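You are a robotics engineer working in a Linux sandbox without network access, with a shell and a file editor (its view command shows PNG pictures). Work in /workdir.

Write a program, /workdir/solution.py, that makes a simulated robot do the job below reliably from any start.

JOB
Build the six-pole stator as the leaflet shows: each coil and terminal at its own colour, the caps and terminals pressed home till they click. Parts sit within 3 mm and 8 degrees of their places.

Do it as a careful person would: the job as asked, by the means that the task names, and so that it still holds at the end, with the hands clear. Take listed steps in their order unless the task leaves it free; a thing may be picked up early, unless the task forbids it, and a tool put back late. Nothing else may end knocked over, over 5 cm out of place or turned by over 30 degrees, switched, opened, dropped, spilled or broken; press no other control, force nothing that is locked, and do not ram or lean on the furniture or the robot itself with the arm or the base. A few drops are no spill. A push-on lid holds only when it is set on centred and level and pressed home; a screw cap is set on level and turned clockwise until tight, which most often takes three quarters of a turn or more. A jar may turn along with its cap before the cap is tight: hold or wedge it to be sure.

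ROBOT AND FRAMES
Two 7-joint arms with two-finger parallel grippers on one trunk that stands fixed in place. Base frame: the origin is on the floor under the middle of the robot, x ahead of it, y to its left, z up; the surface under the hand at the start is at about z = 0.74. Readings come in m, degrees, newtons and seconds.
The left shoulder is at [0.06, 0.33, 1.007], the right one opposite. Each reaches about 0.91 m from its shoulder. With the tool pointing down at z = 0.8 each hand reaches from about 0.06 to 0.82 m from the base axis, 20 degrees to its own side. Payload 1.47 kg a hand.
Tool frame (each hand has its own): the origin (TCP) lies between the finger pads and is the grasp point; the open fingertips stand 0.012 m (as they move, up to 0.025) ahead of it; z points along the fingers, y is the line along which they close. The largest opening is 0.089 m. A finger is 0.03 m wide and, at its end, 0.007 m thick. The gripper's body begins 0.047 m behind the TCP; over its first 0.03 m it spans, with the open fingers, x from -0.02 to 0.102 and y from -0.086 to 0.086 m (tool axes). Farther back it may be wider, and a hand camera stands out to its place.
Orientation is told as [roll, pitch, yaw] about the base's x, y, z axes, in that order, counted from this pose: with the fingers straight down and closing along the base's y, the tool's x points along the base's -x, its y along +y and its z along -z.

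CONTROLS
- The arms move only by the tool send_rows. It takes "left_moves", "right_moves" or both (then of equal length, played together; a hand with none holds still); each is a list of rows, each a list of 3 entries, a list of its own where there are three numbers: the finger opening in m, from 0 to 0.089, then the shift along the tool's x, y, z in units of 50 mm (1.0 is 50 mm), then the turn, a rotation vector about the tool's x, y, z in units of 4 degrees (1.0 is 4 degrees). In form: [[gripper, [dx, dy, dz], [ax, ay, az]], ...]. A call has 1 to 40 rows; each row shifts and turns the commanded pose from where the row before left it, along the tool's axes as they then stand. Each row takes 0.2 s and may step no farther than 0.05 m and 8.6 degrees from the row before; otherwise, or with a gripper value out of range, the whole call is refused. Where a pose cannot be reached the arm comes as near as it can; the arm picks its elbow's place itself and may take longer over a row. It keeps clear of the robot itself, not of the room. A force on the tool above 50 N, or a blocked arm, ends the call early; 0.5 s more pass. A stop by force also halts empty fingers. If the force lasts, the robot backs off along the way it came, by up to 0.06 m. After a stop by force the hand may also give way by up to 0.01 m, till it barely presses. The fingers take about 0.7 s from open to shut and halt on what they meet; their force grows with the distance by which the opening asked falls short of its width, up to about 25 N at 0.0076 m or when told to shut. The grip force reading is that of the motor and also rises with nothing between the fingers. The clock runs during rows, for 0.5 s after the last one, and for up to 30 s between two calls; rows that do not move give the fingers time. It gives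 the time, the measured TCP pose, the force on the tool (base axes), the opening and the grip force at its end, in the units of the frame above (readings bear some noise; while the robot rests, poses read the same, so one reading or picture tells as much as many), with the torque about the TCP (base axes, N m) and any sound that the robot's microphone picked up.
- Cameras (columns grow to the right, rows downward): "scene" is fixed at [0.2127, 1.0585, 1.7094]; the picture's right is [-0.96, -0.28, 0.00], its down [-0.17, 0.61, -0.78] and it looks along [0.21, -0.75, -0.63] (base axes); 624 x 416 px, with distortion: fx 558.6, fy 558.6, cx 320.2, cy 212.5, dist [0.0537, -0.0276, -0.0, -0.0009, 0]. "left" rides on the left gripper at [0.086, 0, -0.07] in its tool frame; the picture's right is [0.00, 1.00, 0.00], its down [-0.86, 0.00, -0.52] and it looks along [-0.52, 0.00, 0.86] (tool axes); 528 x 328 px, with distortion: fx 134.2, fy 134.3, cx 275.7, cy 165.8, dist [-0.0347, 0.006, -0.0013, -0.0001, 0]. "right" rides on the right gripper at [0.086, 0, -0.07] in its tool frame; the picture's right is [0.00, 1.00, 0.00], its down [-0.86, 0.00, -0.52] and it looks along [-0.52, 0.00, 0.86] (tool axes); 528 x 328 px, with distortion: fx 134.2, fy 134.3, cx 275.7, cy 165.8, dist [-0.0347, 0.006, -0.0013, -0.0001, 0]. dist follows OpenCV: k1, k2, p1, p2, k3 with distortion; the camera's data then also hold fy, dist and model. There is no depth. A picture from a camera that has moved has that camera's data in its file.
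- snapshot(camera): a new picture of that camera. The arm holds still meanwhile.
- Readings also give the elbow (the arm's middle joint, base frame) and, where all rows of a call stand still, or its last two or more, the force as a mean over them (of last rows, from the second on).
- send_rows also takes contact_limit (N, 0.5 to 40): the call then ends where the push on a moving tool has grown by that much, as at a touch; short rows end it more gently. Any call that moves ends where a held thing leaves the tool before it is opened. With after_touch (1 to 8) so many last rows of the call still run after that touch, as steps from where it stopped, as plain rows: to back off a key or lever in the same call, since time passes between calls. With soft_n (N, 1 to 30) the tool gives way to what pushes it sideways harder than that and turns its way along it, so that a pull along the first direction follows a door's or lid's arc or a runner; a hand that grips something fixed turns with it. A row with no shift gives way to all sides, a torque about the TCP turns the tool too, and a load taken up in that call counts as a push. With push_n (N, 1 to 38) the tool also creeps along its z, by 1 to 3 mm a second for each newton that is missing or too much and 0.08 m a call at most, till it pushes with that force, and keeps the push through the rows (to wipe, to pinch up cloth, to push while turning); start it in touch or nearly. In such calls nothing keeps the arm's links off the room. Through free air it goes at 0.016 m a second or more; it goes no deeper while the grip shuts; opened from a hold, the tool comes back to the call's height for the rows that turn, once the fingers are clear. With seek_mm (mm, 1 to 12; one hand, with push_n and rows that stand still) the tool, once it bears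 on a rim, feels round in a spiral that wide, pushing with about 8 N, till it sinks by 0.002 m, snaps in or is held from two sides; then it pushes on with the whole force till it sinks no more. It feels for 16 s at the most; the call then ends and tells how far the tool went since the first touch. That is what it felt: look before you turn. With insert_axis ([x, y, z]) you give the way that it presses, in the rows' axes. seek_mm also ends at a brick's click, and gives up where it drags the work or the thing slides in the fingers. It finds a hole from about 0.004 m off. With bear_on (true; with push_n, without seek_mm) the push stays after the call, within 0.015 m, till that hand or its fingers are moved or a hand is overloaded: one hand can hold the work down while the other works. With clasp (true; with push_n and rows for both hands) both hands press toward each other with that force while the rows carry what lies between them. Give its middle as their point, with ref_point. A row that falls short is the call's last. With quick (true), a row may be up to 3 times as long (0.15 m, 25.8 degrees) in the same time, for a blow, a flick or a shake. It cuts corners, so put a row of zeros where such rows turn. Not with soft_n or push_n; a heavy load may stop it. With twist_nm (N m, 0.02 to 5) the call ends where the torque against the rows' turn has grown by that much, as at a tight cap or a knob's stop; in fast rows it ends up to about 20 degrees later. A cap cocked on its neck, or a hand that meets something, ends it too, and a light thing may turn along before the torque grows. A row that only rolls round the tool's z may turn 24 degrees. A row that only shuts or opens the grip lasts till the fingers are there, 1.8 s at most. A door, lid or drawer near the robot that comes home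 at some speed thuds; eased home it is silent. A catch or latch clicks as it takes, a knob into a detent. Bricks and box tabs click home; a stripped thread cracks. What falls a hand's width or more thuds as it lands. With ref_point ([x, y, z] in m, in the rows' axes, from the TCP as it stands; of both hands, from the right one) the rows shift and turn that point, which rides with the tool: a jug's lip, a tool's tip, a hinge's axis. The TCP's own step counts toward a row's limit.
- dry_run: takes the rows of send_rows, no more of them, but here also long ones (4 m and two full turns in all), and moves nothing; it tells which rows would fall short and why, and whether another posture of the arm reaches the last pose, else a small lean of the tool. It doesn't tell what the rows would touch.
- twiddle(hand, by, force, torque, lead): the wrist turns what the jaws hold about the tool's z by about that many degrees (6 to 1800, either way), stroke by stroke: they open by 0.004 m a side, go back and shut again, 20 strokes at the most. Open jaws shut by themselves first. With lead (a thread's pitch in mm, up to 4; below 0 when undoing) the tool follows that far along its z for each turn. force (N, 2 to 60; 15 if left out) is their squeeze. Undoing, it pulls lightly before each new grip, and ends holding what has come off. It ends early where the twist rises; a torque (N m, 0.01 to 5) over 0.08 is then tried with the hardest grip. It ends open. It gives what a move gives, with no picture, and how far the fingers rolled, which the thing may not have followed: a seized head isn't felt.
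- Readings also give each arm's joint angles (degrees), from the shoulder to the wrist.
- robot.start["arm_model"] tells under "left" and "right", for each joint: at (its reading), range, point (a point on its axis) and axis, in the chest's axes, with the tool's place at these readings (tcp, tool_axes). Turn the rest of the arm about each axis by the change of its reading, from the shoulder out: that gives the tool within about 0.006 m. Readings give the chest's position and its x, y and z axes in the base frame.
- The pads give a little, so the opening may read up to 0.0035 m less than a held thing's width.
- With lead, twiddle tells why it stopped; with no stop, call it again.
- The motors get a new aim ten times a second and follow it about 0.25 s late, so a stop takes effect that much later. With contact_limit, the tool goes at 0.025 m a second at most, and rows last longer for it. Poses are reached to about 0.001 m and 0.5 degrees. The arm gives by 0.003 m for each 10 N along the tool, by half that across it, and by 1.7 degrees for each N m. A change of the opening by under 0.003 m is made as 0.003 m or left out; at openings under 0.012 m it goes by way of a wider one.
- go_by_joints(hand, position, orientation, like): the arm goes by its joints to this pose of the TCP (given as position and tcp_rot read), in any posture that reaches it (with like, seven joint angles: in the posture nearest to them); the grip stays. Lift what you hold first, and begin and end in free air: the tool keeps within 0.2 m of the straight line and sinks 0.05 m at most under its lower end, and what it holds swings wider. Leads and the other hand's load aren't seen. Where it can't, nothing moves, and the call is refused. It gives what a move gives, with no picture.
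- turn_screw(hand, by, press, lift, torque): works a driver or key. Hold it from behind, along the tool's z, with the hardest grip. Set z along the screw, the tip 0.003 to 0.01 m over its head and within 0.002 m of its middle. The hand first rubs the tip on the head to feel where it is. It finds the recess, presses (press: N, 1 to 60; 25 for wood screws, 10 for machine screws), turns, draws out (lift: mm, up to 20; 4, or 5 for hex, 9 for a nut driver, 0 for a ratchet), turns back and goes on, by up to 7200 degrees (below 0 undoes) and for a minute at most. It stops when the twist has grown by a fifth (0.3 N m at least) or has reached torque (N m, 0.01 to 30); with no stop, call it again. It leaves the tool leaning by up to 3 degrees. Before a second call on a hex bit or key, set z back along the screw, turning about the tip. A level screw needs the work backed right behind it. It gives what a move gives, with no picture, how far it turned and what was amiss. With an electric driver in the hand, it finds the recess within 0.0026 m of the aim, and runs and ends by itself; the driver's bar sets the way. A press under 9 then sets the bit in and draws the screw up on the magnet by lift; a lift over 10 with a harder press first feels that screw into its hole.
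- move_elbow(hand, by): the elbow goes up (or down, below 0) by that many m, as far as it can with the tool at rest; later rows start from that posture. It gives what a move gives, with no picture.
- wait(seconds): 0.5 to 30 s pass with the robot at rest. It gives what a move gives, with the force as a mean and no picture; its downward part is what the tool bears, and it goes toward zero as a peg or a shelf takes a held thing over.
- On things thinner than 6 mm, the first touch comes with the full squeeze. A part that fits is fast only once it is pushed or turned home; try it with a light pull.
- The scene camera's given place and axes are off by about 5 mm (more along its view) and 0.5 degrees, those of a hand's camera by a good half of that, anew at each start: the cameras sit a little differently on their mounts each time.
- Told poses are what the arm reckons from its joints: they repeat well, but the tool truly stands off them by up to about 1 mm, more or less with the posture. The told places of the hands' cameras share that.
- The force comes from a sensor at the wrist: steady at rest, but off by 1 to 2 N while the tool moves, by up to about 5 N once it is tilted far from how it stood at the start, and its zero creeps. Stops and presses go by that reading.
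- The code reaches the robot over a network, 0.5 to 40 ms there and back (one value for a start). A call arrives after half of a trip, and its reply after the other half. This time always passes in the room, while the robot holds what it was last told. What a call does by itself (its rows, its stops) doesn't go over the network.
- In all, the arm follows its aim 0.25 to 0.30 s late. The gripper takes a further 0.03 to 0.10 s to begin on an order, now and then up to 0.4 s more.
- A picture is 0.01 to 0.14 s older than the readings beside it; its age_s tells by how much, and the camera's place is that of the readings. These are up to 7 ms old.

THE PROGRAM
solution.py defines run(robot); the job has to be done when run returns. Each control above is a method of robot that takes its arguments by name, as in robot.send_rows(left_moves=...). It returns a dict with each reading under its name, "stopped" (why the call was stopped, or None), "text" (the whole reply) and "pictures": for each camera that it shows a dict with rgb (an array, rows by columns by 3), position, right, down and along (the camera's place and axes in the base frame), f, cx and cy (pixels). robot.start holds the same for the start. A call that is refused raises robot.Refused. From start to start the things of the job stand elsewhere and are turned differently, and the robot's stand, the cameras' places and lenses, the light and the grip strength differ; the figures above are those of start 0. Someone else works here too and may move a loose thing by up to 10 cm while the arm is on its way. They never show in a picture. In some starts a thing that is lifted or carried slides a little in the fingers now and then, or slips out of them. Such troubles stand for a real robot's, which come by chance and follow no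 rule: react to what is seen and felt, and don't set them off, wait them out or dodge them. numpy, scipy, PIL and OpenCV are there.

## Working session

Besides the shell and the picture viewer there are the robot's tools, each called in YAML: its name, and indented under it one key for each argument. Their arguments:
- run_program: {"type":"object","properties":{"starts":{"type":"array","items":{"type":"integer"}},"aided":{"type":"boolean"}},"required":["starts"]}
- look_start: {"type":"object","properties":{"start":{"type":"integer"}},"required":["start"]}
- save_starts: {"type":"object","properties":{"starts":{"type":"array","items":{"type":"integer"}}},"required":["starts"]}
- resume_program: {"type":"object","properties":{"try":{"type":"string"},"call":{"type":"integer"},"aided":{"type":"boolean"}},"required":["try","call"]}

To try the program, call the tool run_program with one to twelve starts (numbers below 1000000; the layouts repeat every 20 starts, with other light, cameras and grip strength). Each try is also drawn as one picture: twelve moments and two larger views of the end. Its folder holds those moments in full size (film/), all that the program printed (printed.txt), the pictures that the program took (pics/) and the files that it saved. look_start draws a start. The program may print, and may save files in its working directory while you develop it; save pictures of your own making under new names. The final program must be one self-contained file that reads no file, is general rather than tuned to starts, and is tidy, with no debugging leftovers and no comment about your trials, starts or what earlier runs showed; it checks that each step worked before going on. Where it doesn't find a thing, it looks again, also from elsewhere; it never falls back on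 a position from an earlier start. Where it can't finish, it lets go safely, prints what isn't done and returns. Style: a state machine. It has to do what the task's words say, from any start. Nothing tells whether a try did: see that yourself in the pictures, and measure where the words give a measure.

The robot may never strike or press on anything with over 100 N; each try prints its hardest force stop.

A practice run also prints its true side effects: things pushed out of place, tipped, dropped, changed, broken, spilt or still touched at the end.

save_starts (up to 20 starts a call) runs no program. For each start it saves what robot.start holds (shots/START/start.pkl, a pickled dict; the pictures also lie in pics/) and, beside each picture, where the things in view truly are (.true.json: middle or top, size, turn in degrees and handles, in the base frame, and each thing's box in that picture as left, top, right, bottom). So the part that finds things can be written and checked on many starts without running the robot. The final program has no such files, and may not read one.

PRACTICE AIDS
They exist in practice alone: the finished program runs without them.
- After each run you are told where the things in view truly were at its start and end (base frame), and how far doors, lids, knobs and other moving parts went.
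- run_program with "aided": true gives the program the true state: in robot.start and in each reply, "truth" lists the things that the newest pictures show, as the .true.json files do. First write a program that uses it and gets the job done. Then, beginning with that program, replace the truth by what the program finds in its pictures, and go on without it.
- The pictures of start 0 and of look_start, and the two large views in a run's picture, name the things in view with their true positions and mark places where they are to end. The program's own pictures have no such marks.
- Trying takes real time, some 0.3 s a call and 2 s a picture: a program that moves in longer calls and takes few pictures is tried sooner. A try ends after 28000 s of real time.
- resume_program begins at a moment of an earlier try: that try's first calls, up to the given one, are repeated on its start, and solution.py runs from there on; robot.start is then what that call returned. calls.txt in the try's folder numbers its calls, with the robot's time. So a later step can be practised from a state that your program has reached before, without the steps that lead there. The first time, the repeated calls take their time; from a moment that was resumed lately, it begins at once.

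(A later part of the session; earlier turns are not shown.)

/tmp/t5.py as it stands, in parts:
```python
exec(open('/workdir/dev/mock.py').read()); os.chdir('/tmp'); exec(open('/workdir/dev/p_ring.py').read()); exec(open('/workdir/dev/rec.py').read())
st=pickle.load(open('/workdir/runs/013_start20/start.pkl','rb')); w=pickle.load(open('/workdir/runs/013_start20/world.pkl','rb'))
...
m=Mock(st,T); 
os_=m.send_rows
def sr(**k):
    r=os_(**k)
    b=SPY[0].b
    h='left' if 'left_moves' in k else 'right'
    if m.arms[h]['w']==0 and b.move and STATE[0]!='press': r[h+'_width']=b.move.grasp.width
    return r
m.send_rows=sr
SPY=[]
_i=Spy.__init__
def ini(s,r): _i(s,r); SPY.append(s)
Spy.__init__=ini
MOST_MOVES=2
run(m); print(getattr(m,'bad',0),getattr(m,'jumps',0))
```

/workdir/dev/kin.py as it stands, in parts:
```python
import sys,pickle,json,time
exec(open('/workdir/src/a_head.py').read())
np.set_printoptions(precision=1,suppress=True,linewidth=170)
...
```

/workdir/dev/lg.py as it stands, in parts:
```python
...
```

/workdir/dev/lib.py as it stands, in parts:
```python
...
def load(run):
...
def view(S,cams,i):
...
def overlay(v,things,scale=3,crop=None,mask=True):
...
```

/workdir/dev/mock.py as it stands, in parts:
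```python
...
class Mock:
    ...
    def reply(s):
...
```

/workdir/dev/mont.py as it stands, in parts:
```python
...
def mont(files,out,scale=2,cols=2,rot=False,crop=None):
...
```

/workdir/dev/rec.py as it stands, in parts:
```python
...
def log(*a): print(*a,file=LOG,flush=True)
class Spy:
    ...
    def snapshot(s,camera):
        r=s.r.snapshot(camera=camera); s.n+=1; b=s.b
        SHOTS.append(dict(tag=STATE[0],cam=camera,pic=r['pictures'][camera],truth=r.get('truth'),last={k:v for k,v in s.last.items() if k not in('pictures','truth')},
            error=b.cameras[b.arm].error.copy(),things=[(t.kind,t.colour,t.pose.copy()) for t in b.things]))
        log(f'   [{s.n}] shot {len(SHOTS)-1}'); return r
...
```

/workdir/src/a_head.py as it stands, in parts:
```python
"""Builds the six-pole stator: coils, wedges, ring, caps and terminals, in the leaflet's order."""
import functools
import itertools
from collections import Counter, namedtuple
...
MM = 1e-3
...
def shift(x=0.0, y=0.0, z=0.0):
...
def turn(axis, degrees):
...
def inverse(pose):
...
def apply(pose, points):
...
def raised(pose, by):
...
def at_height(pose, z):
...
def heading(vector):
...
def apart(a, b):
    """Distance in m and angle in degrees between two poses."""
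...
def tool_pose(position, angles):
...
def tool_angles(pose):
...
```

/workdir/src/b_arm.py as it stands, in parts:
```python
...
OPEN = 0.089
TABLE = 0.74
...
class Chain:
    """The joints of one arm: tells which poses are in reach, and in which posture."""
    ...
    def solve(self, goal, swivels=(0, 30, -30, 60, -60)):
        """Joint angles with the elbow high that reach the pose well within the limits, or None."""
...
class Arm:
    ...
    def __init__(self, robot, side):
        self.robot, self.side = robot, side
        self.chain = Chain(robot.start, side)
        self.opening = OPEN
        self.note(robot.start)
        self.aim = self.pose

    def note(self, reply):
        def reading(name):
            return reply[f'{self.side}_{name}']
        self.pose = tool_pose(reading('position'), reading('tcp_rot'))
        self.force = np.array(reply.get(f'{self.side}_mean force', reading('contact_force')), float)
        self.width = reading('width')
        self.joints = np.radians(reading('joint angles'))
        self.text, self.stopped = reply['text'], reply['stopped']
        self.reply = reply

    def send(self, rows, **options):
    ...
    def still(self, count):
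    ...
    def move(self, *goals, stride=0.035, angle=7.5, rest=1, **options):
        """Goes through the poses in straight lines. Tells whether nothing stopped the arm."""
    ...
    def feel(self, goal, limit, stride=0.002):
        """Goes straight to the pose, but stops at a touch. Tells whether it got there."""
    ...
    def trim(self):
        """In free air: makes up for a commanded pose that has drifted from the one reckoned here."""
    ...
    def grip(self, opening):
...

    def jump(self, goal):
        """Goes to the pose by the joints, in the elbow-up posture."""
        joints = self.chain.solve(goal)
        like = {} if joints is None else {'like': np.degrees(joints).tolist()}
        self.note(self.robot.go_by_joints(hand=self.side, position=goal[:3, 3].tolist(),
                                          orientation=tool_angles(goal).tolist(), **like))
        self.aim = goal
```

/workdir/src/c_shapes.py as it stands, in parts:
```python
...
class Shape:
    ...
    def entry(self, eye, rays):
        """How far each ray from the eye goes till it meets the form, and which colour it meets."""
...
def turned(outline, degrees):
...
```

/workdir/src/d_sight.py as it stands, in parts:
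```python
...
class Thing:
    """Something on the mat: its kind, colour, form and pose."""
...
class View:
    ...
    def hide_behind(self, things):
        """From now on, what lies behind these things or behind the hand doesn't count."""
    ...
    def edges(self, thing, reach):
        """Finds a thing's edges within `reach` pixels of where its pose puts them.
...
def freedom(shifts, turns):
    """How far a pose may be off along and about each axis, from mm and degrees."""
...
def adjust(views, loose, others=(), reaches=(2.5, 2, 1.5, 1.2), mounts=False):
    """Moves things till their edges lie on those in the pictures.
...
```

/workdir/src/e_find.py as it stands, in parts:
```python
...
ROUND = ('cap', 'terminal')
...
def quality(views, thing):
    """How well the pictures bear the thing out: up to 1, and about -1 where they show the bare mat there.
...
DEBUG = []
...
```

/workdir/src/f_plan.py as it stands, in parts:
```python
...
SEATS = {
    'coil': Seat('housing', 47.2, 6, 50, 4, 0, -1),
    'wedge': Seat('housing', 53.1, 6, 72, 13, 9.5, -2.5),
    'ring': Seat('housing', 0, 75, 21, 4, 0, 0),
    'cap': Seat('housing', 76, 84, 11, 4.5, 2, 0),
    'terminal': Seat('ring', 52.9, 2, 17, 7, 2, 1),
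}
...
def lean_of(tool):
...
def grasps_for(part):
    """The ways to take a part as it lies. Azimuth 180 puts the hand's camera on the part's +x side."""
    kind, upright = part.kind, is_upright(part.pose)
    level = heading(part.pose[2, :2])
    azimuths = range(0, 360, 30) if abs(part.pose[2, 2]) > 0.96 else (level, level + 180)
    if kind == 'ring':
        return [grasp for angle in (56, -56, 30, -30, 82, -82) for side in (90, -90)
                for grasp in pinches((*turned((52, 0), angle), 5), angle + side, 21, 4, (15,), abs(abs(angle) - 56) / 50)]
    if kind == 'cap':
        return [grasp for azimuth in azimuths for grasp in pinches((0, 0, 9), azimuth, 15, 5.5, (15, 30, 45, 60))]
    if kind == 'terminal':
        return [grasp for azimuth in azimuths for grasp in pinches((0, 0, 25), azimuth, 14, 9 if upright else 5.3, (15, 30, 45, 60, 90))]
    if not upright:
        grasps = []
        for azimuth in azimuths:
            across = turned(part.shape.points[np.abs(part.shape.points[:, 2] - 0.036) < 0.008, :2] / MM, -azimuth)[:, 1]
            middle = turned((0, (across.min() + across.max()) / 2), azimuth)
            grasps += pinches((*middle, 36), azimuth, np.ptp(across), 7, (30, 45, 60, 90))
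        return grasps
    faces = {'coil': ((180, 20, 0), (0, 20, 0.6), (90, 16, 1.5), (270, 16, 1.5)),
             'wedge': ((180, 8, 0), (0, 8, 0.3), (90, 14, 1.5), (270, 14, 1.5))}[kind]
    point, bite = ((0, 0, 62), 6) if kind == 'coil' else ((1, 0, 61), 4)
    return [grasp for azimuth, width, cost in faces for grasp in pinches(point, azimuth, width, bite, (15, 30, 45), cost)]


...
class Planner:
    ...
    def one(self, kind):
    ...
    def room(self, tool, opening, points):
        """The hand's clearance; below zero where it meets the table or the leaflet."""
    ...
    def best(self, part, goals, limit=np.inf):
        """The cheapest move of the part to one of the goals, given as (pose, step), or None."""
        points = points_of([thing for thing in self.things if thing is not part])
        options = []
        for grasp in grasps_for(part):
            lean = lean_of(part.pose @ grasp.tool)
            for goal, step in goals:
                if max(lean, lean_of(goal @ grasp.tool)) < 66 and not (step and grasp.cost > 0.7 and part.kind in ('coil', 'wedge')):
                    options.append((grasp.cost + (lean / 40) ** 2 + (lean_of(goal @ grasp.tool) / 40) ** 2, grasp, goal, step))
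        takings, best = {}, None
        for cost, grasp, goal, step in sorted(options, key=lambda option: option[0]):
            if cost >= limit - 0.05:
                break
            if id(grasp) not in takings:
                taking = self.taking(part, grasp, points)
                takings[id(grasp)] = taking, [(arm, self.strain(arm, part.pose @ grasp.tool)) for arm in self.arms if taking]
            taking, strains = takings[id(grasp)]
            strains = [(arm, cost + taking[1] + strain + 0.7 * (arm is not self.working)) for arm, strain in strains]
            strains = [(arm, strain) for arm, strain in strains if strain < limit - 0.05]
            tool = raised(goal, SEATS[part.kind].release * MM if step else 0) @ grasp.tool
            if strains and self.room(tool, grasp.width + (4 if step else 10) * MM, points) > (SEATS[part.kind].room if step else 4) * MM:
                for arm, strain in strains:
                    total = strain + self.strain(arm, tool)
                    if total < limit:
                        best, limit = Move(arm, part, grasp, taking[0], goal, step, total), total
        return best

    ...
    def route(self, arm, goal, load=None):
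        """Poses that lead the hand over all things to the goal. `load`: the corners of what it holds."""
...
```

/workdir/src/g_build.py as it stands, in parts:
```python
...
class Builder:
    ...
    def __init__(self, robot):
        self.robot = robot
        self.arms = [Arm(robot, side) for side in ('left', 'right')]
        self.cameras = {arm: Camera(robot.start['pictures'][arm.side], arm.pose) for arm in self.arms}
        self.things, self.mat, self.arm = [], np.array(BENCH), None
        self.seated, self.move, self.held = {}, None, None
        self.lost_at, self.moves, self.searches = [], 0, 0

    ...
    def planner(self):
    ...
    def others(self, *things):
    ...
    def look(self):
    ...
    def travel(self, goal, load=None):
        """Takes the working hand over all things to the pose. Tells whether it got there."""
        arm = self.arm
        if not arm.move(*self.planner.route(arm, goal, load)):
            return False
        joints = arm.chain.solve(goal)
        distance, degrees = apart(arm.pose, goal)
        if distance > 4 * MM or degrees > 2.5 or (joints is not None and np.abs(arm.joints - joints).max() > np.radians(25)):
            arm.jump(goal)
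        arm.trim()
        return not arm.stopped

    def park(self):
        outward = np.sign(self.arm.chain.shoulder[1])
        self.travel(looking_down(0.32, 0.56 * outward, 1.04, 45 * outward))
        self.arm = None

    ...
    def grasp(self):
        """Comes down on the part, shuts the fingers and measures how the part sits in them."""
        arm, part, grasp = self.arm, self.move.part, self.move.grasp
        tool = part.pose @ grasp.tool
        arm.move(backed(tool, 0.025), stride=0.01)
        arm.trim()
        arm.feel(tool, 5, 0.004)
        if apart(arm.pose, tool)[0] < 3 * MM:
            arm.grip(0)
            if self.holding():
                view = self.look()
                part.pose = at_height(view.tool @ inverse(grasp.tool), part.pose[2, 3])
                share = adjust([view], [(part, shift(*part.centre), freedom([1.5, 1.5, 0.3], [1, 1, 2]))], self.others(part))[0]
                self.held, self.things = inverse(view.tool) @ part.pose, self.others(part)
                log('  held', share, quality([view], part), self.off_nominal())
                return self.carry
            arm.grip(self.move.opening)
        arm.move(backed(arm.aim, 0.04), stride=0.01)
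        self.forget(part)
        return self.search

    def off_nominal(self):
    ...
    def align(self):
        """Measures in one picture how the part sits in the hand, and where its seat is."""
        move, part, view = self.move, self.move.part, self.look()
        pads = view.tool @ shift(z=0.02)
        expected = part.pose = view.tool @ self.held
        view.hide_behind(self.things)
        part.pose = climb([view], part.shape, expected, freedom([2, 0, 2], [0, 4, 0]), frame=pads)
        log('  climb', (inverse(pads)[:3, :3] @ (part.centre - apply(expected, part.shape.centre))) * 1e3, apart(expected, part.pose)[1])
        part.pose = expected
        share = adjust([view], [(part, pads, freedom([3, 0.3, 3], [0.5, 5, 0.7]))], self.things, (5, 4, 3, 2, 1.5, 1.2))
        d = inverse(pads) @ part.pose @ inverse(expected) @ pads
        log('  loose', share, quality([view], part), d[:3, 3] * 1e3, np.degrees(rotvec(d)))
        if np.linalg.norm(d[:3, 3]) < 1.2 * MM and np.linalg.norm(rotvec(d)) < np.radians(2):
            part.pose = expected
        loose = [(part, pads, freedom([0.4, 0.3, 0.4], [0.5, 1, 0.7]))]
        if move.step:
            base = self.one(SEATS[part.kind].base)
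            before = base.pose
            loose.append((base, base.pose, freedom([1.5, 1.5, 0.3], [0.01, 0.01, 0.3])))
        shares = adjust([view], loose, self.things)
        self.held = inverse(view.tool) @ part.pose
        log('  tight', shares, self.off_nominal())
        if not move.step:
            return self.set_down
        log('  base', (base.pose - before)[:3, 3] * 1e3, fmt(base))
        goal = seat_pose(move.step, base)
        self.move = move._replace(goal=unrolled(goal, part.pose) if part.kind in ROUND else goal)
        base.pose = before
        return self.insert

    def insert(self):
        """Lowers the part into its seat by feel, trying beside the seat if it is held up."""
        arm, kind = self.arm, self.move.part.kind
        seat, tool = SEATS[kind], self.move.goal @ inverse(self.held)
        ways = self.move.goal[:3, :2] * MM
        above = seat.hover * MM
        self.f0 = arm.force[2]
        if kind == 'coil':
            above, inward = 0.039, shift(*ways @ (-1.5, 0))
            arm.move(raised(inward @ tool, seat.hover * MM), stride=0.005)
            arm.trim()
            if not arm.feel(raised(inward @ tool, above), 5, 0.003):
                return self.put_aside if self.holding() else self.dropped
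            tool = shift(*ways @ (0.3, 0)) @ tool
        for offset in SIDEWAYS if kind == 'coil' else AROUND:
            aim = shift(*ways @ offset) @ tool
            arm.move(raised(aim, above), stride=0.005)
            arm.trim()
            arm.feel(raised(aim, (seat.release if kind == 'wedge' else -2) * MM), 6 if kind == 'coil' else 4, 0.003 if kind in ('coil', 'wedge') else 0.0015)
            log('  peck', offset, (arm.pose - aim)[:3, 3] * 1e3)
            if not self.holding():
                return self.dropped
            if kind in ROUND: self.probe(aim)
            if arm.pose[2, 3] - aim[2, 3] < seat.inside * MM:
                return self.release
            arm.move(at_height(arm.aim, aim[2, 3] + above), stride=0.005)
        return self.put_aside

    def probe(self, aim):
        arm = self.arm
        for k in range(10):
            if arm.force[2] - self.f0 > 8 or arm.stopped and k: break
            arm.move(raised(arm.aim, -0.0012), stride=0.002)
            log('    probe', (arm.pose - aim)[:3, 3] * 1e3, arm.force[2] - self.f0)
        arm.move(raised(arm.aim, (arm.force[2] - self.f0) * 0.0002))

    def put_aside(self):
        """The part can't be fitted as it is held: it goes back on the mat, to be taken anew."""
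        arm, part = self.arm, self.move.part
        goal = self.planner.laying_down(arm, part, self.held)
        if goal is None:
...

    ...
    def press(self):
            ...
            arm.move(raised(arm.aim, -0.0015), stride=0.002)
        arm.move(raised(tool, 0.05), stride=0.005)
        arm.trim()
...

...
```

View /tmp/a.png

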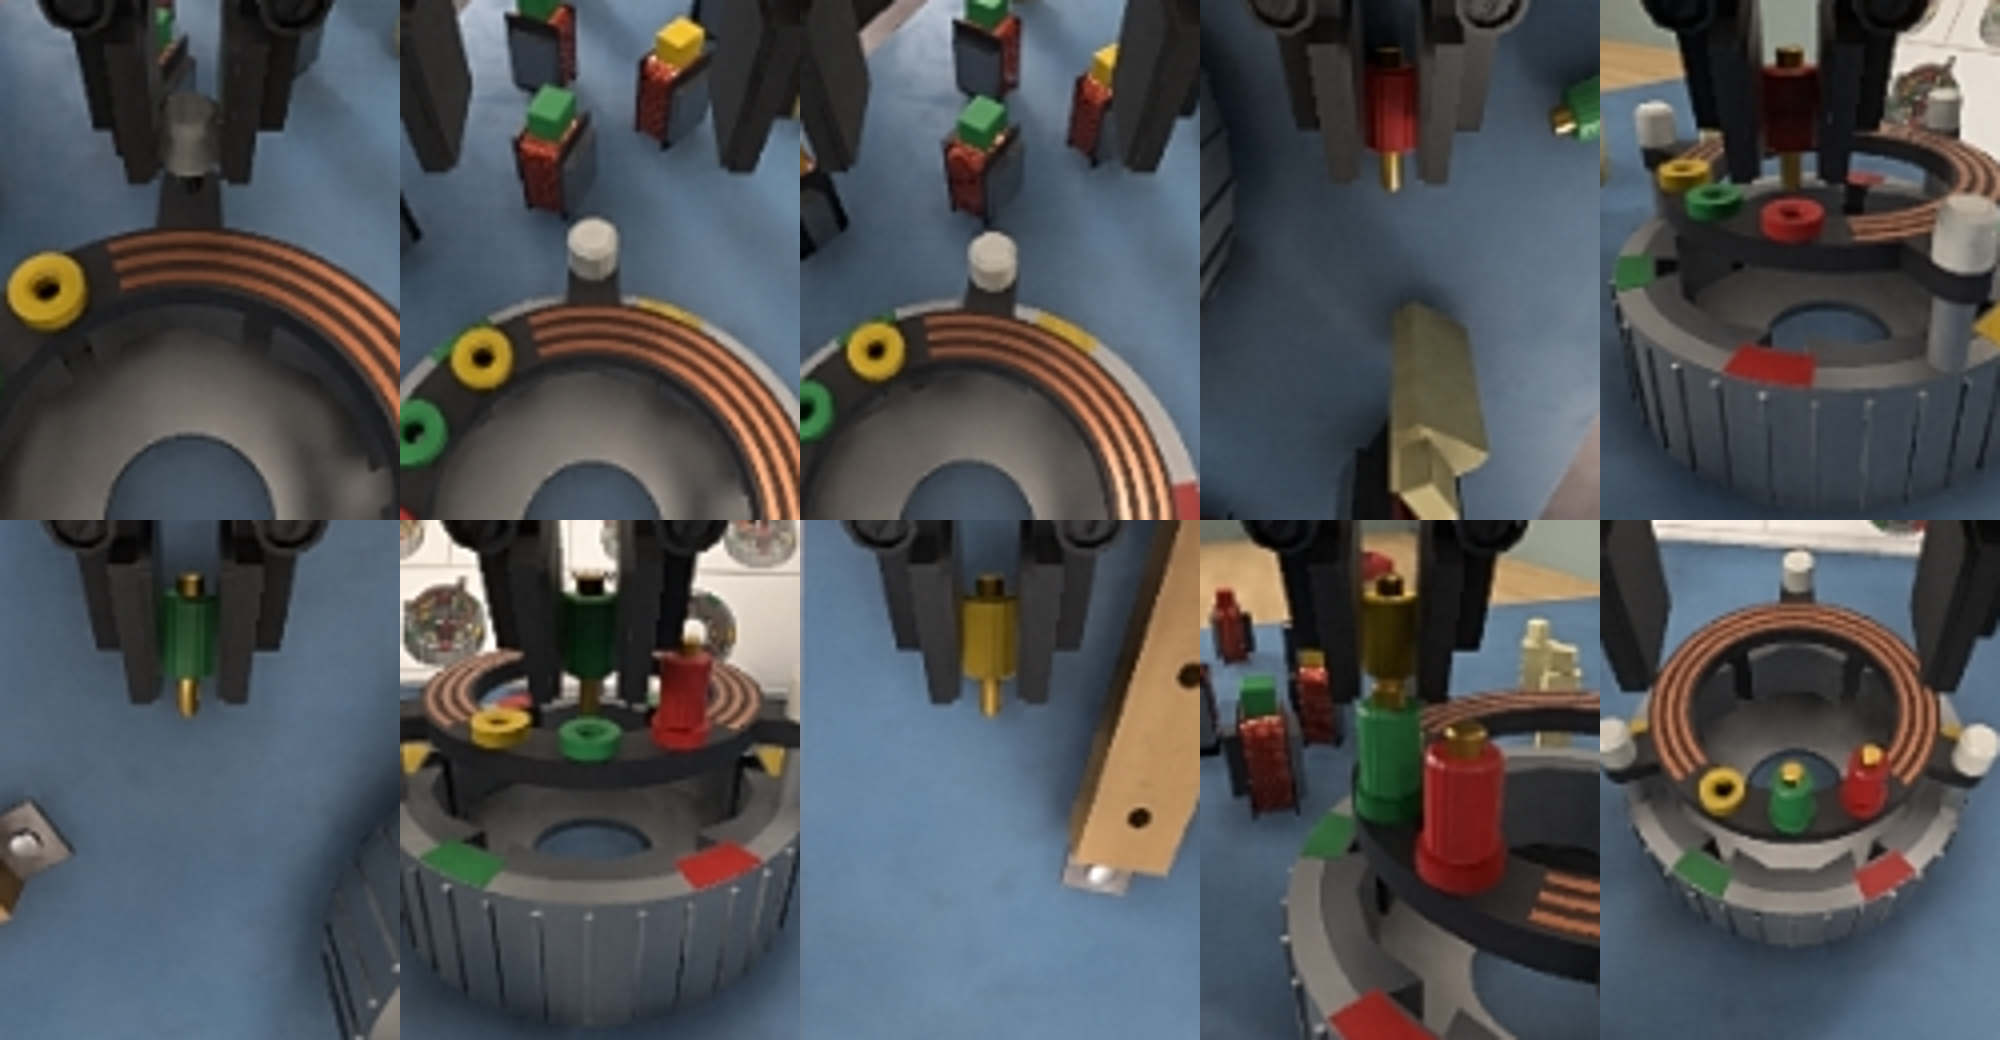

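```bash
cd /workdir; cat > /tmp/t8.py <<'E'
exec(open('/workdir/dev/lib.py').read())
ims=[]
for run,ang in(('014_start20',0),('014_start42',0)):
    S,cams=load(run)
    for i in (21,22):
        s=S[i]; cams[s['cam']].error=s['error']; v=view(S,cams,i)
        if i==21:
            R=[Thing(*t) for t in s['things'] if t[0]=='ring'][0]; v0=v
            res=[]
            for dy in(-2,-1,0,1,2):
                r=Thing('ring','',v.tool@shift(0,dy*MM,0)@inverse(v.tool)@R.pose)
                sh=adjust([v],[(r,shift(*r.centre),freedom([1.5,1.5,.3],[1,1,2]))],[])[0]
                g=inverse(r.pose)@v.tool; res.append((sh,r.pose)); print(run,dy,round(sh,2),'tool in ring r',round(np.linalg.norm(apply(g,(0,0,.02))[:2])*1e3,2),'ang',round(heading(apply(g,(0,0,.02))),1),'z',round(g[2,3]*1e3,1),tool_angles(g))
            R.pose=max(res,key=lambda a:a[0])[1]; held=inverse(v.tool)@R.pose
        R.pose=v.tool@held
        ims.append(overlay(v,[R],3,(R.centre,100)))
mont(ims,'/tmp/a.png',.8,4)
E
python3 /tmp/t8.py
```

```text
014_start20 -2 0.48 tool in ring r 56.46 ang 57.5 z 27.1 [ -0.99   0.94 -32.56]
014_start20 -1 0.63 tool in ring r 53.58 ang 57.6 z 27.7 [  0.7   -1.17 -32.33]
014_start20 0 0.63 tool in ring r 53.57 ang 57.6 z 27.6 [  0.63  -1.28 -32.22]
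014_start20 1 0.69 tool in ring r 53.61 ang 59.2 z 27.8 [ -0.57   0.22 -31.56]
014_start20 2 0.92 tool in ring r 50.89 ang 56.6 z 26.3 [ -0.18   0.23 -31.69]
014_start42 -2 0.65 tool in ring r 53.17 ang 57.3 z 27.8 [  0.87  -1.49 -33.22]
014_start42 -1 0.64 tool in ring r 53.15 ang 58.0 z 27.5 [  0.68  -1.81 -32.18]
014_start42 0 0.71 tool in ring r 53.24 ang 58.7 z 27.7 [ -0.63  -0.   -32.35]
014_start42 1 0.95 tool in ring r 50.56 ang 55.9 z 26.2 [ -0.18  -0.18 -32.73]
014_start42 2 0.95 tool in ring r 50.56 ang 55.9 z 26.2 [ -0.18  -0.18 -32.73]
```

View /tmp/a.png

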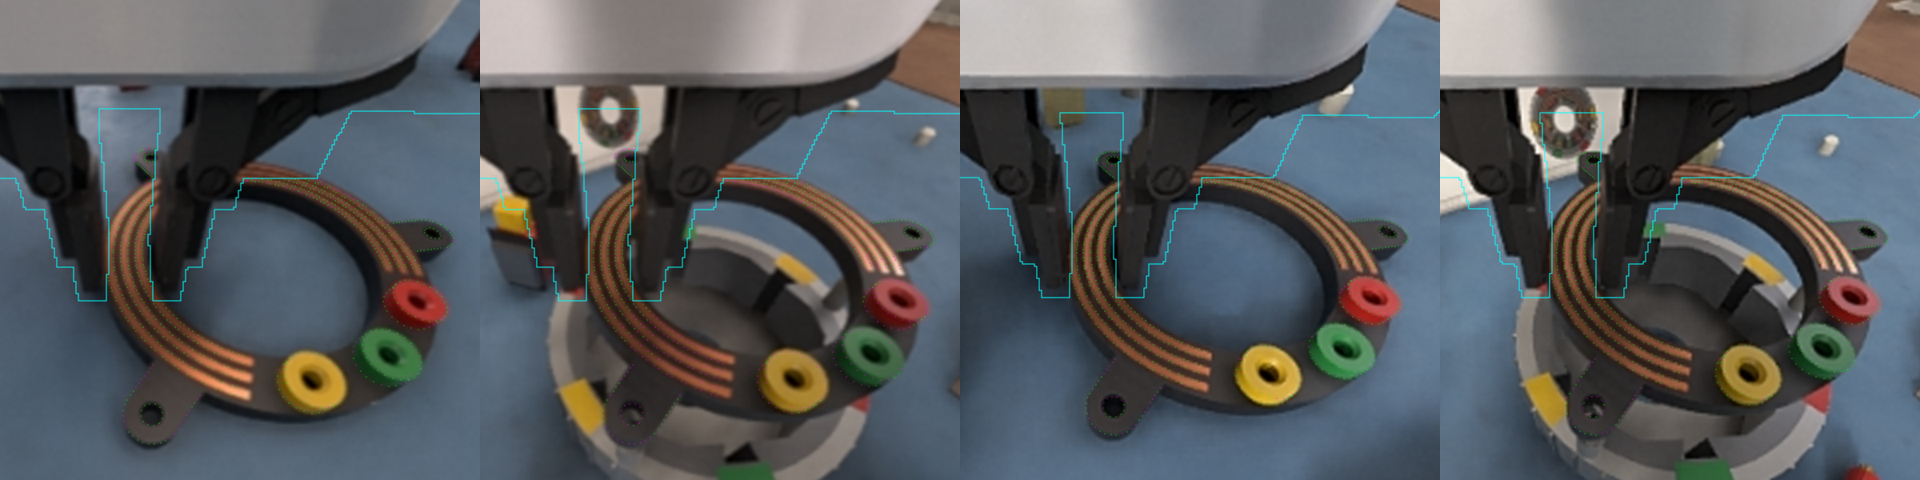

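```bash
cd /workdir; python3 - <<'E'
p='src/a_head.py'; s=open(p).read()
s=s.replace("import functools\n","import copy\nimport functools\n"); open(p,'w').write(s)
p='src/d_sight.py'; s=open(p).read()
s=s.rstrip('\n')+'''


def best_fit(views, thing, poses, frame, spread, others, reaches=(2.5, 2, 1.5, 1.2)):
    """Fits the thing's edges from each of the poses and keeps the best. Tells what share of them was found."""
    results = []
    for pose in poses:
        thing.pose = pose
        results.append((adjust(views, [(thing, frame, spread)], others, reaches)[0], thing.pose))
    share, thing.pose = max(results, key=lambda result: result[0])
    return share


def edge_score(view, thing):
    """How well edges in the picture run along the thing's own, from 0 to 1."""
    _, misses, _, weights = view.edges(thing, 1.5)
    return np.sum(np.minimum(1, 3 * weights) * np.exp(-misses ** 2)) / (len(misses) + 10)


def stayed(first, later, thing):
    """What share of a held thing's cross edges lie in a later picture where they lay in the first."""
    first.hide_behind([])
    twin = copy.copy(first)
    twin.rgb = later.rgb
    (_, before, rates, weights), (_, after, _, again) = first.edges(thing, 2.5), twin.edges(thing, 2.5)
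    weights = np.sqrt(weights) * (np.abs(before) < 1) * (np.abs(rates[:, 1]) > np.abs(rates[:, 0]))
    DEBUG.append((weights, after - before, again))
    return weights @ ((np.abs(after - before) < 0.6) & (again > 0)) / (weights.sum() + 1e-9)
'''
open(p,'w').write(s)
p='src/f_plan.py'; s=open(p).read()
s=s.replace("turned((52, 0), angle), 5)","turned((50.7, 0), angle), 5)"); open(p,'w').write(s)
E
cat > /tmp/t8.py <<'E'
exec(open('/workdir/dev/lib.py').read())
for run in('014_start20','014_start42'):
    S,cams=load(run)
    for i,s in enumerate(S):
        if s['tag']!='grasp' or S[i+1]['tag']!='align': continue
        cams[s['cam']].error=s['error']; v=view(S,cams,i); v2=view(S,cams,i+1)
        T=[Thing(*t) for t in s['things']]; p=min(T,key=lambda t:np.linalg.norm(t.centre-apply(v.tool,(0,0,.02))))
        sh=best_fit([v],p,[v.tool@shift(0,dy*MM,0)@inverse(v.tool)@p.pose for dy in(-2,0,2)],shift(*p.centre),freedom([1.5,1.5,.3],[1,1,2]),[])
        st=stayed(v,v2,p); w,d,a=DEBUG[-1]
        print(run,i,p,round(sh,2),'stayed',round(st,2),'n',(w>0).sum(),'lost',((w>0)&(a==0)).sum(),np.round(np.percentile(d[(w>0)&(a>0)],[10,30,50,70,90]),2))
E
python3 /tmp/t8.py
```

```text
014_start20 21 ring 0.92 stayed 0.61 n 371 lost 1 [-0.56 -0.01  0.26  0.57  0.85]
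014_start20 26 cap 0.5 stayed 0.21 n 18 lost 0 [-1.49 -1.03 -0.6   0.92  2.02]
014_start20 35 cap 0.57 stayed 0.95 n 22 lost 2 [-0.4  -0.1   0.07  0.12  0.23]
014_start20 41 cap 0.45 stayed 0.76 n 26 lost 5 [-0.15  0.05  0.18  0.22  0.64]
014_start42 21 ring 0.96 stayed 0.97 n 402 lost 0 [-0.06 -0.02  0.    0.02  0.08]
014_start42 26 cap 0.7 stayed 0.72 n 31 lost 7 [-0.36 -0.11 -0.01  0.04  0.44]
014_start42 32 cap 0.83 stayed 0.82 n 32 lost 2 [-0.65 -0.15 -0.07 -0.01  0.06]
014_start42 38 cap 0.46 stayed 0.98 n 26 lost 0 [-0.22  0.02  0.05  0.11  0.48]
014_start42 44 red terminal 0.75 stayed 0.5 n 35 lost 0 [-1.64 -0.91 -0.14 -0.02  0.39]
014_start42 50 green terminal 0.61 stayed 0.91 n 29 lost 0 [-0.53 -0.08 -0.04  0.18  0.4 ]
014_start42 54 green terminal 0.61 stayed 0.59 n 26 lost 0 [-1.13 -0.54 -0.11  0.07  0.49]
014_start42 66 yellow terminal 0.55 stayed 0.66 n 33 lost 0 [-0.27  0.11  0.44  0.61  1.32]
014_start42 71 yellow terminal 0.81 stayed 0.8 n 23 lost 1 [-0.54 -0.18  0.11  0.24  0.44]
```

```bash
cd /workdir; cat > /tmp/t9.py <<'E'
exec(open('/workdir/dev/lib.py').read())
S,cams=load('014_start42'); ims=[]
for i in (44,45,54,55,66,67,71,72,26,27):
    im=S[i]['pic']['rgb'][150:205,268:290].astype(np.float32)
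    im=(255*(im/255)**.55).astype(np.uint8); im=cv2.resize(im,None,fx=9,fy=9,interpolation=cv2.INTER_CUBIC); im[::45,:,:]=(0,255,255); ims.append(im[::-1,::-1].copy())
    print(i,S[i]['tag'],S[i]['pic']['cx'])
mont(ims,'/tmp/a.png',1,10)
E
python3 /tmp/t9.py | tr '\n' ' '
```

```text
44 grasp 275.7 45 align 275.7 54 grasp 275.7 55 align 275.7 66 grasp 275.7 67 align 275.7 71 grasp 275.7 72 align 275.7 26 grasp 275.7 27 align 275.7 
```

View /tmp/a.png

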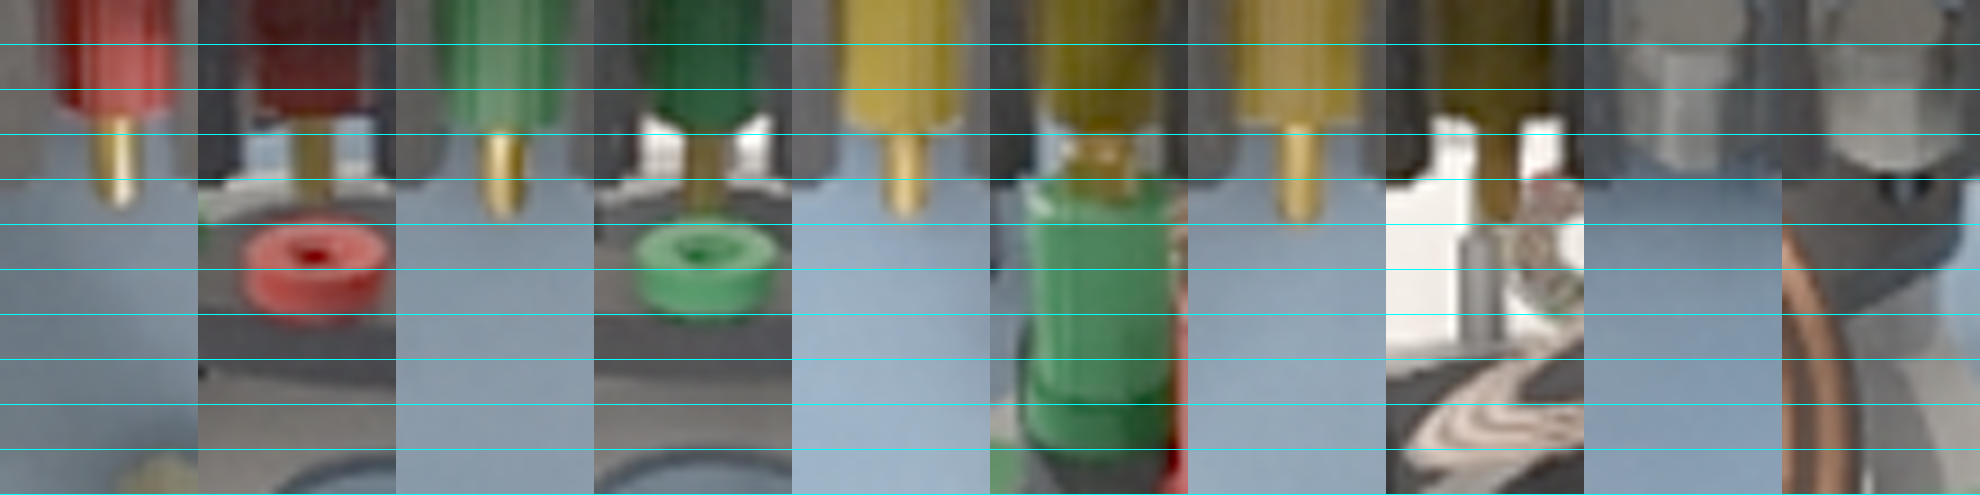

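```bash
cd /workdir; cat > /tmp/t10.py <<'E'
exec(open('/workdir/dev/lib.py').read())
np.set_printoptions(precision=0)
run='014_start20'
S,cams=load(run); st=pickle.load(open(f'/workdir/runs/{run}/start.pkl','rb')); C={h:Chain(st,h) for h in('left','right')}
print(np.degrees(C['right'].limits).T)
for i,s in enumerate(S[:46]):
    h=s['cam']; l=s['last']; P=tool_pose(l[h+'_position'],l[h+'_tcp_rot']); q=C[h].solve(P)
    if i%2==0 or i>18: print(i,s['tag'][:4],h[0],P[:3,3]*1e3,np.array(l[h+'_joint angles']),np.array(l[h+'_joint angles'])-np.degrees(q) if q is not None else None,np.array(l[h+'_elbow'])*1e3)
E
python3 /tmp/t10.py | sed 's/\.//g; s/  */ /g' | head -34; grep -c go_b runs/014_start*/log.txt
```

```text
[[-169 -110 -169 28 -169 -89 -169]
 [ 169 112 169 178 169 172 169]]
0 surv l [381 131 970] [ 41 -18 -8 134 -3 63 -141] [ 9 -0 -8 -0 -3 0 2] [ 34 362 1302]
2 surv l [665 120 970] [ 26 36 -10 67 6 77 -164] [ 7 0 -10 -0 6 0 -3] [ 256 246 1215]
4 surv l [465 391 970] [ -7 -12 -2 129 -0 63 -138] [ 2 0 -2 -0 -0 0 0] [ 53 331 1305]
6 surv l [566 -9 900] [ 19 32 19 87 -12 64 41] [-15 1 19 -0 -11 1 7] [ 239 250 1231]
8 surv l [545 -29 900] [ 22 30 19 88 -10 63 -137] [-15 1 19 -0 -10 1 6] [ 231 243 1234]
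10 surv r [ 380 -130 970] [ 47 -18 -14 135 -5 63 -139] [ 15 -1 -14 0 -5 0 4] [ 38 -371 1301]
12 surv r [ 689 -430 969] [ -10 35 1 68 -0 77 -159] [-1 0 1 0 -1 -0 0] [ 267 -364 1218]
14 surv r [ 550 -311 950] [ -6 5 8 114 -1 61 3] [-8 0 8 -0 -1 0 1] [ 137 -330 1295]
16 surv r [569 -49 900] [ 29 25 -0 95 0 60 -61] [ 0 0 -0 -0 -0 0 0] [ 209 -248 1251]
18 surv r [569 -29 900] [ 31 27 -0 92 0 61 121] [ 0 0 -0 0 0 -0 -0] [ 213 -238 1245]
19 appr r [ 614 -304 862] [ 6 22 -3 105 2 52 53] [ 3 0 -3 0 1 0 -1] [ 220 -318 1258]
20 appr r [ 614 -304 808] [ 5 28 -3 108 2 45 53] [ 3 0 -3 -0 2 0 -1] [ 242 -316 1242]
21 gras r [ 614 -305 767] [ 5 32 -3 109 2 39 52] [ 3 -0 -3 0 2 -0 -2] [ 259 -315 1228]
22 alig r [597 12 864] [ 33 38 0 81 -2 61 -112] [-0 -0 0 0 -0 -0 0] [ 246 -211 1207]
23 chec r [594 14 896] [ 34 35 1 80 -4 64 -112] [-0 0 1 -0 -0 0 0] [ 237 -212 1215]
24 appr r [ 636 -468 865] [-12 29 -2 94 1 56 156] [ 2 0 -2 -0 1 -0 -1] [ 245 -371 1237]
25 appr r [ 636 -468 809] [-12 34 -2 97 2 50 156] [ 2 -0 -2 0 2 -0 -1] [ 262 -374 1221]
26 gras r [ 636 -468 769] [-11 38 -2 97 2 45 155] [ 2 -0 -3 0 2 -0 -2] [ 277 -376 1206]
27 alig r [645 -30 864] [ 26 43 2 73 -2 64 -152] [-1 0 2 0 -2 -0 1] [ 273 -225 1186]
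28 chec r [641 -30 901] [ 26 39 3 73 -3 67 -151] [-2 0 3 0 -2 0 1] [ 262 -230 1201]
29 sear r [646 -30 921] [ 25 41 3 65 -2 74 -152] [-2 0 3 0 -2 0 1] [ 270 -228 1192]
30 sear r [646 -30 920] [ 27 41 -0 66 0 73 107] [ 0 -0 -1 0 0 -0 -0] [ 266 -223 1193]
31 sear r [646 -30 920] [ 18 42 16 66 -11 74 13] [-10 1 16 -0 -11 1 5] [ 278 -246 1191]
32 sear r [646 -30 920] [ 27 41 0 66 -0 73 -83] [-0 -0 0 0 -0 -0 0] [ 267 -224 1192]
33 appr r [ 567 -481 863] [-15 18 -2 111 1 51 143] [ 2 0 -2 0 1 -0 -1] [ 196 -368 1269]
34 appr r [ 567 -482 809] [-15 24 -2 114 1 43 143] [ 2 0 -2 -0 1 0 -1] [ 219 -374 1255]
35 gras r [ 568 -481 769] [-14 28 -2 115 1 37 143] [ 2 0 -2 -0 2 -0 -1] [ 238 -377 1241]
36 alig r [645 -31 864] [ 18 44 14 72 -10 65 152] [ -9 1 14 -0 -11 1 5] [ 284 -245 1184]
37 chec r [645 -30 904] [ 18 40 14 71 -9 68 151] [ -9 1 14 -0 -10 0 5] [ 274 -248 1197]
38 pres r [645 -30 914] [ 20 41 12 68 -8 72 151] [-8 0 12 -0 -8 0 4] [ 275 -242 1193]
39 appr r [ 729 -458 864] [ -12 50 2 60 -1 70 -160] [-1 -0 1 0 -1 -0 0] [ 313 -381 1156]
40 appr r [ 729 -458 809] [ -12 53 2 64 -2 63 -159] [-1 0 2 -0 -2 -0 1] [ 320 -384 1142]
runs/014_start20/log.txt:15
runs/014_start42/log.txt:18
```

```bash
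cd /workdir; python3 - <<'E'
p='src/d_sight.py'; s=open(p).read()
s=s.replace("(np.abs(after - before) < 0.6)","(np.abs(after - before) < 0.9)"); open(p,'w').write(s)

p='src/b_arm.py'; s=open(p).read()
s=s.replace("""        self.opening = OPEN
        self.note""","""        self.opening, self.clicks = OPEN, 0
        self.note""")
s=s.replace("""        self.text, self.stopped = reply['text'], reply['stopped']
        self.reply = reply
""","""        self.stopped = reply['stopped']
        self.clicks += any(line.startswith('heard') and ('snap' in line or 'click' in line) for line in reply['text'].splitlines())
""")
s=s.replace('''    def jump(self, goal):''','''    def astray(self):
        """Whether the arm has fallen short of its aim, or has wound itself into an awkward posture."""
        distance, degrees = apart(self.aim, self.pose)
        joints = self.chain.solve(self.aim)
        return distance > 6 * MM or degrees > 3 or (joints is not None and np.abs(self.joints - joints).max() > np.radians(45))

    def jump(self, goal):''')
open(p,'w').write(s)

p='src/f_plan.py'; s=open(p).read()
s=s.replace("""            if strains and self.room(tool, grasp.width + (4 if step else 10) * MM, points) > (SEATS[part.kind].room if step else 4) * MM:
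                for arm, strain in strains:
                    total = strain + self.strain(arm, tool)
""","""            room = self.room(tool, grasp.width + (4 if step else 10) * MM, points) / MM if strains else -np.inf
            if room > (SEATS[part.kind].room if step else 4):
                for arm, strain in strains:
                    total = strain + self.strain(arm, tool) + (max(0, 6 - room) / 2 if part.kind in ROUND else 0)
""")
s=s.replace("17, 7, 2, 1)","17, 7, 2, 2.5)").replace("11, 4.5, 2, 0)","13, 3.7, 2, 0)")
open(p,'w').write(s)

p='src/g_build.py'; s=open(p).read()
a=s.index("        if not arm.move(*self.planner.route(arm, goal, load)):"); b=s.index("    def park(self):")
s=s[:a]+"""        *way, goal = self.planner.route(arm, goal, load)
        if not arm.move(*way):
            return False
        if arm.astray():
            higher = at_height(arm.aim, max(arm.aim[2, 3], TABLE + 0.2))
            arm.aim = arm.pose
            if not arm.move(at_height(arm.aim, max(arm.aim[2, 3], higher[2, 3]))):
                return False
            arm.jump(higher)
        if apart(arm.aim, goal)[0] > MM and not arm.move(goal, stride=0.015):
            return False
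        arm.trim()
        return not arm.stopped

"""+s[b:]
a=s.index("                view = self.look()\n                part.pose = at_height"); b=s.index("                return self.carry\n            arm.grip(self.move.opening)")
s=s[:a]+"""                view = self.look()
                poses = [at_height(view.tool @ shift(y=y * MM) @ inverse(grasp.tool), part.pose[2, 3]) for y in (0, -1.5, 1.5)]
                share = best_fit([view], part, poses, shift(*part.centre), freedom([1.5, 1.5, 0.2], [0.5, 0.5, 2]), self.others(part))
                self.held, self.things, self.first_look = inverse(view.tool) @ part.pose, self.others(part), view
                log('  held', share, quality([view], part), self.off_nominal())
"""+s[b:]
a=s.index("        pads = view.tool @ shift(z=0.02)"); b=s.index("        if not move.step:\n            return self.set_down")
s=s[:a]+"""        part.pose = self.first_look.tool @ self.held
        share = stayed(self.first_look, view, part)
        log('  stayed', share, np.percentile(DEBUG[-1][1][DEBUG[-1][0] > 0], [10, 30, 50, 70, 90]) if (DEBUG[-1][0] > 0).any() else None)
        pads, part.pose = view.tool @ shift(z=0.02), view.tool @ self.held
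        if share < 0.55:
            share = self.find_in_hand(view, pads)
            self.held, self.first_look = inverse(view.tool) @ part.pose, view
            log('  SLID', share, self.off_nominal())
            if move.step and (part.kind in ROUND or share < 0.55 or lean_of(move.goal @ inverse(self.held)) > 12):
                return self.put_aside
        loose = [] if part.kind in ROUND else [(part, pads, freedom([0.4, 0.3, 0.4], [0.5, 1, 0.7]))]
        if move.step:
            base = self.one(SEATS[part.kind].base)
            before = base.pose
            loose.append((base, base.pose, freedom([1.5, 1.5, 0.3], [0.01, 0.01, 0.3])))
            shares = adjust([view], loose, self.things + [part] * (part.kind in ROUND))
            self.held = inverse(view.tool) @ part.pose
            log('  tight', shares, self.off_nominal())
"""+s[b:]
s=s.replace('''    def insert(self):''','''    def find_in_hand(self, view, pads):
        """Finds a part that has slid between the pads. Tells what share of its edges was found."""
        part, scores = self.move.part, []
        start, steps = inverse(pads) @ part.pose, np.arange(-7.5, 7.6, 1.5) * MM
        view.hide_behind(self.things)
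        for x, z, angle in itertools.product(steps, steps[::2], range(-40, 41, 5)):
            part.pose = pads @ shift(x, 0, z) @ turn('y', angle) @ start
            scores.append((edge_score(view, part), part.pose))
        poses = [pose for _, pose in sorted(scores, key=lambda entry: -entry[0])[:12]]
        return best_fit([view], part, poses, pads, freedom([2, 0.3, 2], [0.5, 4, 0.7]), self.things)

    def insert(self):''')
s=s.replace("6 if kind == 'coil' else 4, 0.003","{'coil': 6, 'cap': 9, 'terminal': 6}.get(kind, 4), 0.003")
s=s.replace("            if kind in ROUND: self.probe(aim)\n","").replace("        self.f0 = arm.force[2]\n","        arm.clicks = 0\n")
a=s.index("    def probe(self, aim):"); b=s.index("    def put_aside")
s=s[:a]+s[b:]
a=s.index("        f0 = arm.force[2]\n        arm.feel(raised(tool, -0.003)"); b=s.index("        arm.move(raised(tool, 0.05), stride=0.005)")
s=s[:a]+"""        arm.feel(raised(tool, -0.003), 3, 0.0015)
        for force in (12, 22, 30, 38):
            arm.send(arm.still(10), push_n=force, soft_n=2)
            log('  press', force, (arm.pose - tool)[:3, 3] * 1e3, arm.force, arm.clicks)
            if arm.clicks:
                break
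        arm.aim = arm.pose
"""+s[b:]
s=s.replace("self.seated, self.move, self.held = {}, None, None","self.seated, self.move, self.held, self.first_look = {}, None, None, None")
open(p,'w').write(s)
p='dev/rec.py'; s=open(p).read()
s=s.replace("error=b.cameras[b.arm].error.copy(),","error=b.cameras[b.arm].error.copy(),held=b.held,part=b.move and (b.move.part.kind,b.move.part.colour,b.move.part.pose,b.move.grasp.tool,b.move.goal,b.move.step and tuple(b.move.step)),")
open(p,'w').write(s)
E
sed -n '/def align/,/def find_in_hand/p' src/g_build.py; ./mk.sh src/[a-g]_*.py dev/rec.py; sed -i 's/^MOST_MOVES=2/MOST_MOVES=1/; s/SPY\[0\].b$/SPY[0].b/' /tmp/t5.py; python3 - <<'E'
s=open('/tmp/t5.py').read()
s=s.replace("    if m.arms[h]['w']==0 and b.move and STATE[0]!='press': r[h+'_width']=b.move.grasp.width\n","""    if m.arms[h]['w']==0 and b.move and STATE[0]!='press':
        r[h+'_width']=b.move.grasp.width
        if not HELD: t=min(T,key=lambda t:np.linalg.norm(t.centre-b.move.part.centre)); HELD.extend([t,inverse(m.arms[h]['pose'])@t.pose])
        HELD[0].pose=m.arms[h]['pose']@HELD[1]
    elif m.arms[h]['w']>0: HELD.clear()
    if k.get('push_n',0)>20: r['text']='heard: snap'
""").replace("SPY=[]","SPY=[]; HELD=[]").replace("MOST_MOVES=1","MOST_MOVES=3")
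s=s.replace("os_=m.send_rows","""oj=m.go_by_joints
def gj(**k):
    r=oj(**k); b=SPY[0].b; h=k['hand']
    if HELD: r[h+'_width']=b.move.grasp.width; HELD[0].pose=m.arms[h]['pose']@HELD[1]
    return r
m.go_by_joints=gj
os_=m.send_rows""")
open('/tmp/t5.py','w').write(s)
E
timeout 500 python3 /tmp/t5.py; mkdir -p runs/mock; cp /tmp/log.txt runs/mock/; python3 dev/lg.py mock 'STATE choose' 24
```

```text
    def align(self):
        """Measures in one picture how the part sits in the hand, and where its seat is."""
        move, part, view = self.move, self.move.part, self.look()
        part.pose = self.first_look.tool @ self.held
        share = stayed(self.first_look, view, part)
        log('  stayed', share, np.percentile(DEBUG[-1][1][DEBUG[-1][0] > 0], [10, 30, 50, 70, 90]) if (DEBUG[-1][0] > 0).any() else None)
        pads, part.pose = view.tool @ shift(z=0.02), view.tool @ self.held
        if share < 0.55:
            share = self.find_in_hand(view, pads)
            self.held, self.first_look = inverse(view.tool) @ part.pose, view
            log('  SLID', share, self.off_nominal())
            if move.step and (part.kind in ROUND or share < 0.55 or lean_of(move.goal @ inverse(self.held)) > 12):
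                return self.put_aside
        loose = [] if part.kind in ROUND else [(part, pads, freedom([0.4, 0.3, 0.4], [0.5, 1, 0.7]))]
        if move.step:
            base = self.one(SEATS[part.kind].base)
            before = base.pose
            loose.append((base, base.pose, freedom([1.5, 1.5, 0.3], [0.01, 0.01, 0.3])))
            shares = adjust([view], loose, self.things + [part] * (part.kind in ROUND))
            self.held = inverse(view.tool) @ part.pose
            log('  tight', shares, self.off_nominal())
        if not move.step:
            return self.set_down
        log('  base', (base.pose - before)[:3, 3] * 1e3, fmt(base))
        goal = seat_pose(move.step, base)
        self.move = move._replace(goal=unrolled(goal, part.pose) if part.kind in ROUND else goal)
        base.pose = before
        return self.insert

    def find_in_hand(self, view, pads):
Done.
65 5
plan ring 653.8 -271.0 -0.0 yaw 162.7 tilt 0.0 right Step(kind='ring' colour='' angle=0) cost 0.0 pick [-0. -0. 128.7] goal [569.8 -30.3 815. ] [0. 0. -34.]
#19@49 #20@51 seen ring 653.8 -271.1 -0.0 yaw 162.8 tilt 0.0 0.42 (0.89 6870.07) [(1.33 0.43)] [0.1 0.1]
#21@55 held 0.40 (0.90 5797.00) ([-0.1 0.1 -0.1] [0.1 0.3 -0. ])
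#22@59 stayed 0.99 [-0. 0. 0. 0. 0.]
tight [0.41 0.49] ([-0.  0.2 -0.3] [0.1 0.3 0. ])
base [0. -0.2 0.1] housing 569.8 -30.5 0.1 yaw -0.0 tilt 0.0
peck (0 0) [-0. 0. -2.]
#23@65 check [0.44 0.55] (0.88 3590.81) [-0.1 -0.3 -1.9] [0. -0.2 -0.1]
plan cap 635.3 -468.1 0.1 yaw 7.7 tilt 0.0 right Step(kind='cap' colour='' angle=0) cost 0.0 pick [0. 0. 7.7] goal [645.8 -30.2 824. ] [0. 0. 0.]
#24@71 #25@73 seen cap 635.7 -467.9 0.0 yaw 7.9 tilt 0.0 0.65 (0.92 284.55) [(1.58 0.66)] [0.4 0.2]
#26@77 held 0.52 (0.95 215.39) ([-0.3 0.  -0. ] [0. 0. 0.])
#27@84 stayed 0.99 [-0.1 0. 0. 0. 0. ]
tight [0.61] ([-0.3 0.  -0. ] [0. 0. 0.])
base [-0. 0. 0.2] housing 569.7 -30.2 0.2 yaw 0.0 tilt 0.0
peck (0 0) [0. -0. -2.]
#28@90 check [0.67 0.79] (0.89 153.60) [-0. 0.2 -2.2] [-0.2 0. -0. ]
press 12 [0. -0. -3.] [0. 0. 0.] 0
[95] send r t163 n10 [645.7 -30.2 861. ] [-0.0 -0.0 0.0] F [0 0 0] w 0.0 heard: snap
press 22 [0. -0. -3.] [0. 0. 0.] 1
#29@98 plan cap 567.2 -482.4 0.1 yaw 0.5 tilt 0.0 right Step(kind='cap' colour='' angle=112) cost 0.0 pick [0. 0. 0.5] goal [541.3 40.2 824. ] [-0. -0. 112.]
#30@104 #31@106 seen cap 567.5 -482.0 0.0 yaw 9.4 tilt 0.0 0.63 (0.92 284.84) [(1.56 0.63)] [0.5 8.9]
#32@110 held 0.52 (0.95 215.94) ([-0.3 -0.1 -0. ] [-0. 0. 0.])
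#33@114 stayed 0.99 [-0. 0. 0. 0. 0.]
tight [0.58] ([-0.3 -0.1 -0. ] [-0. 0. 0.])
```

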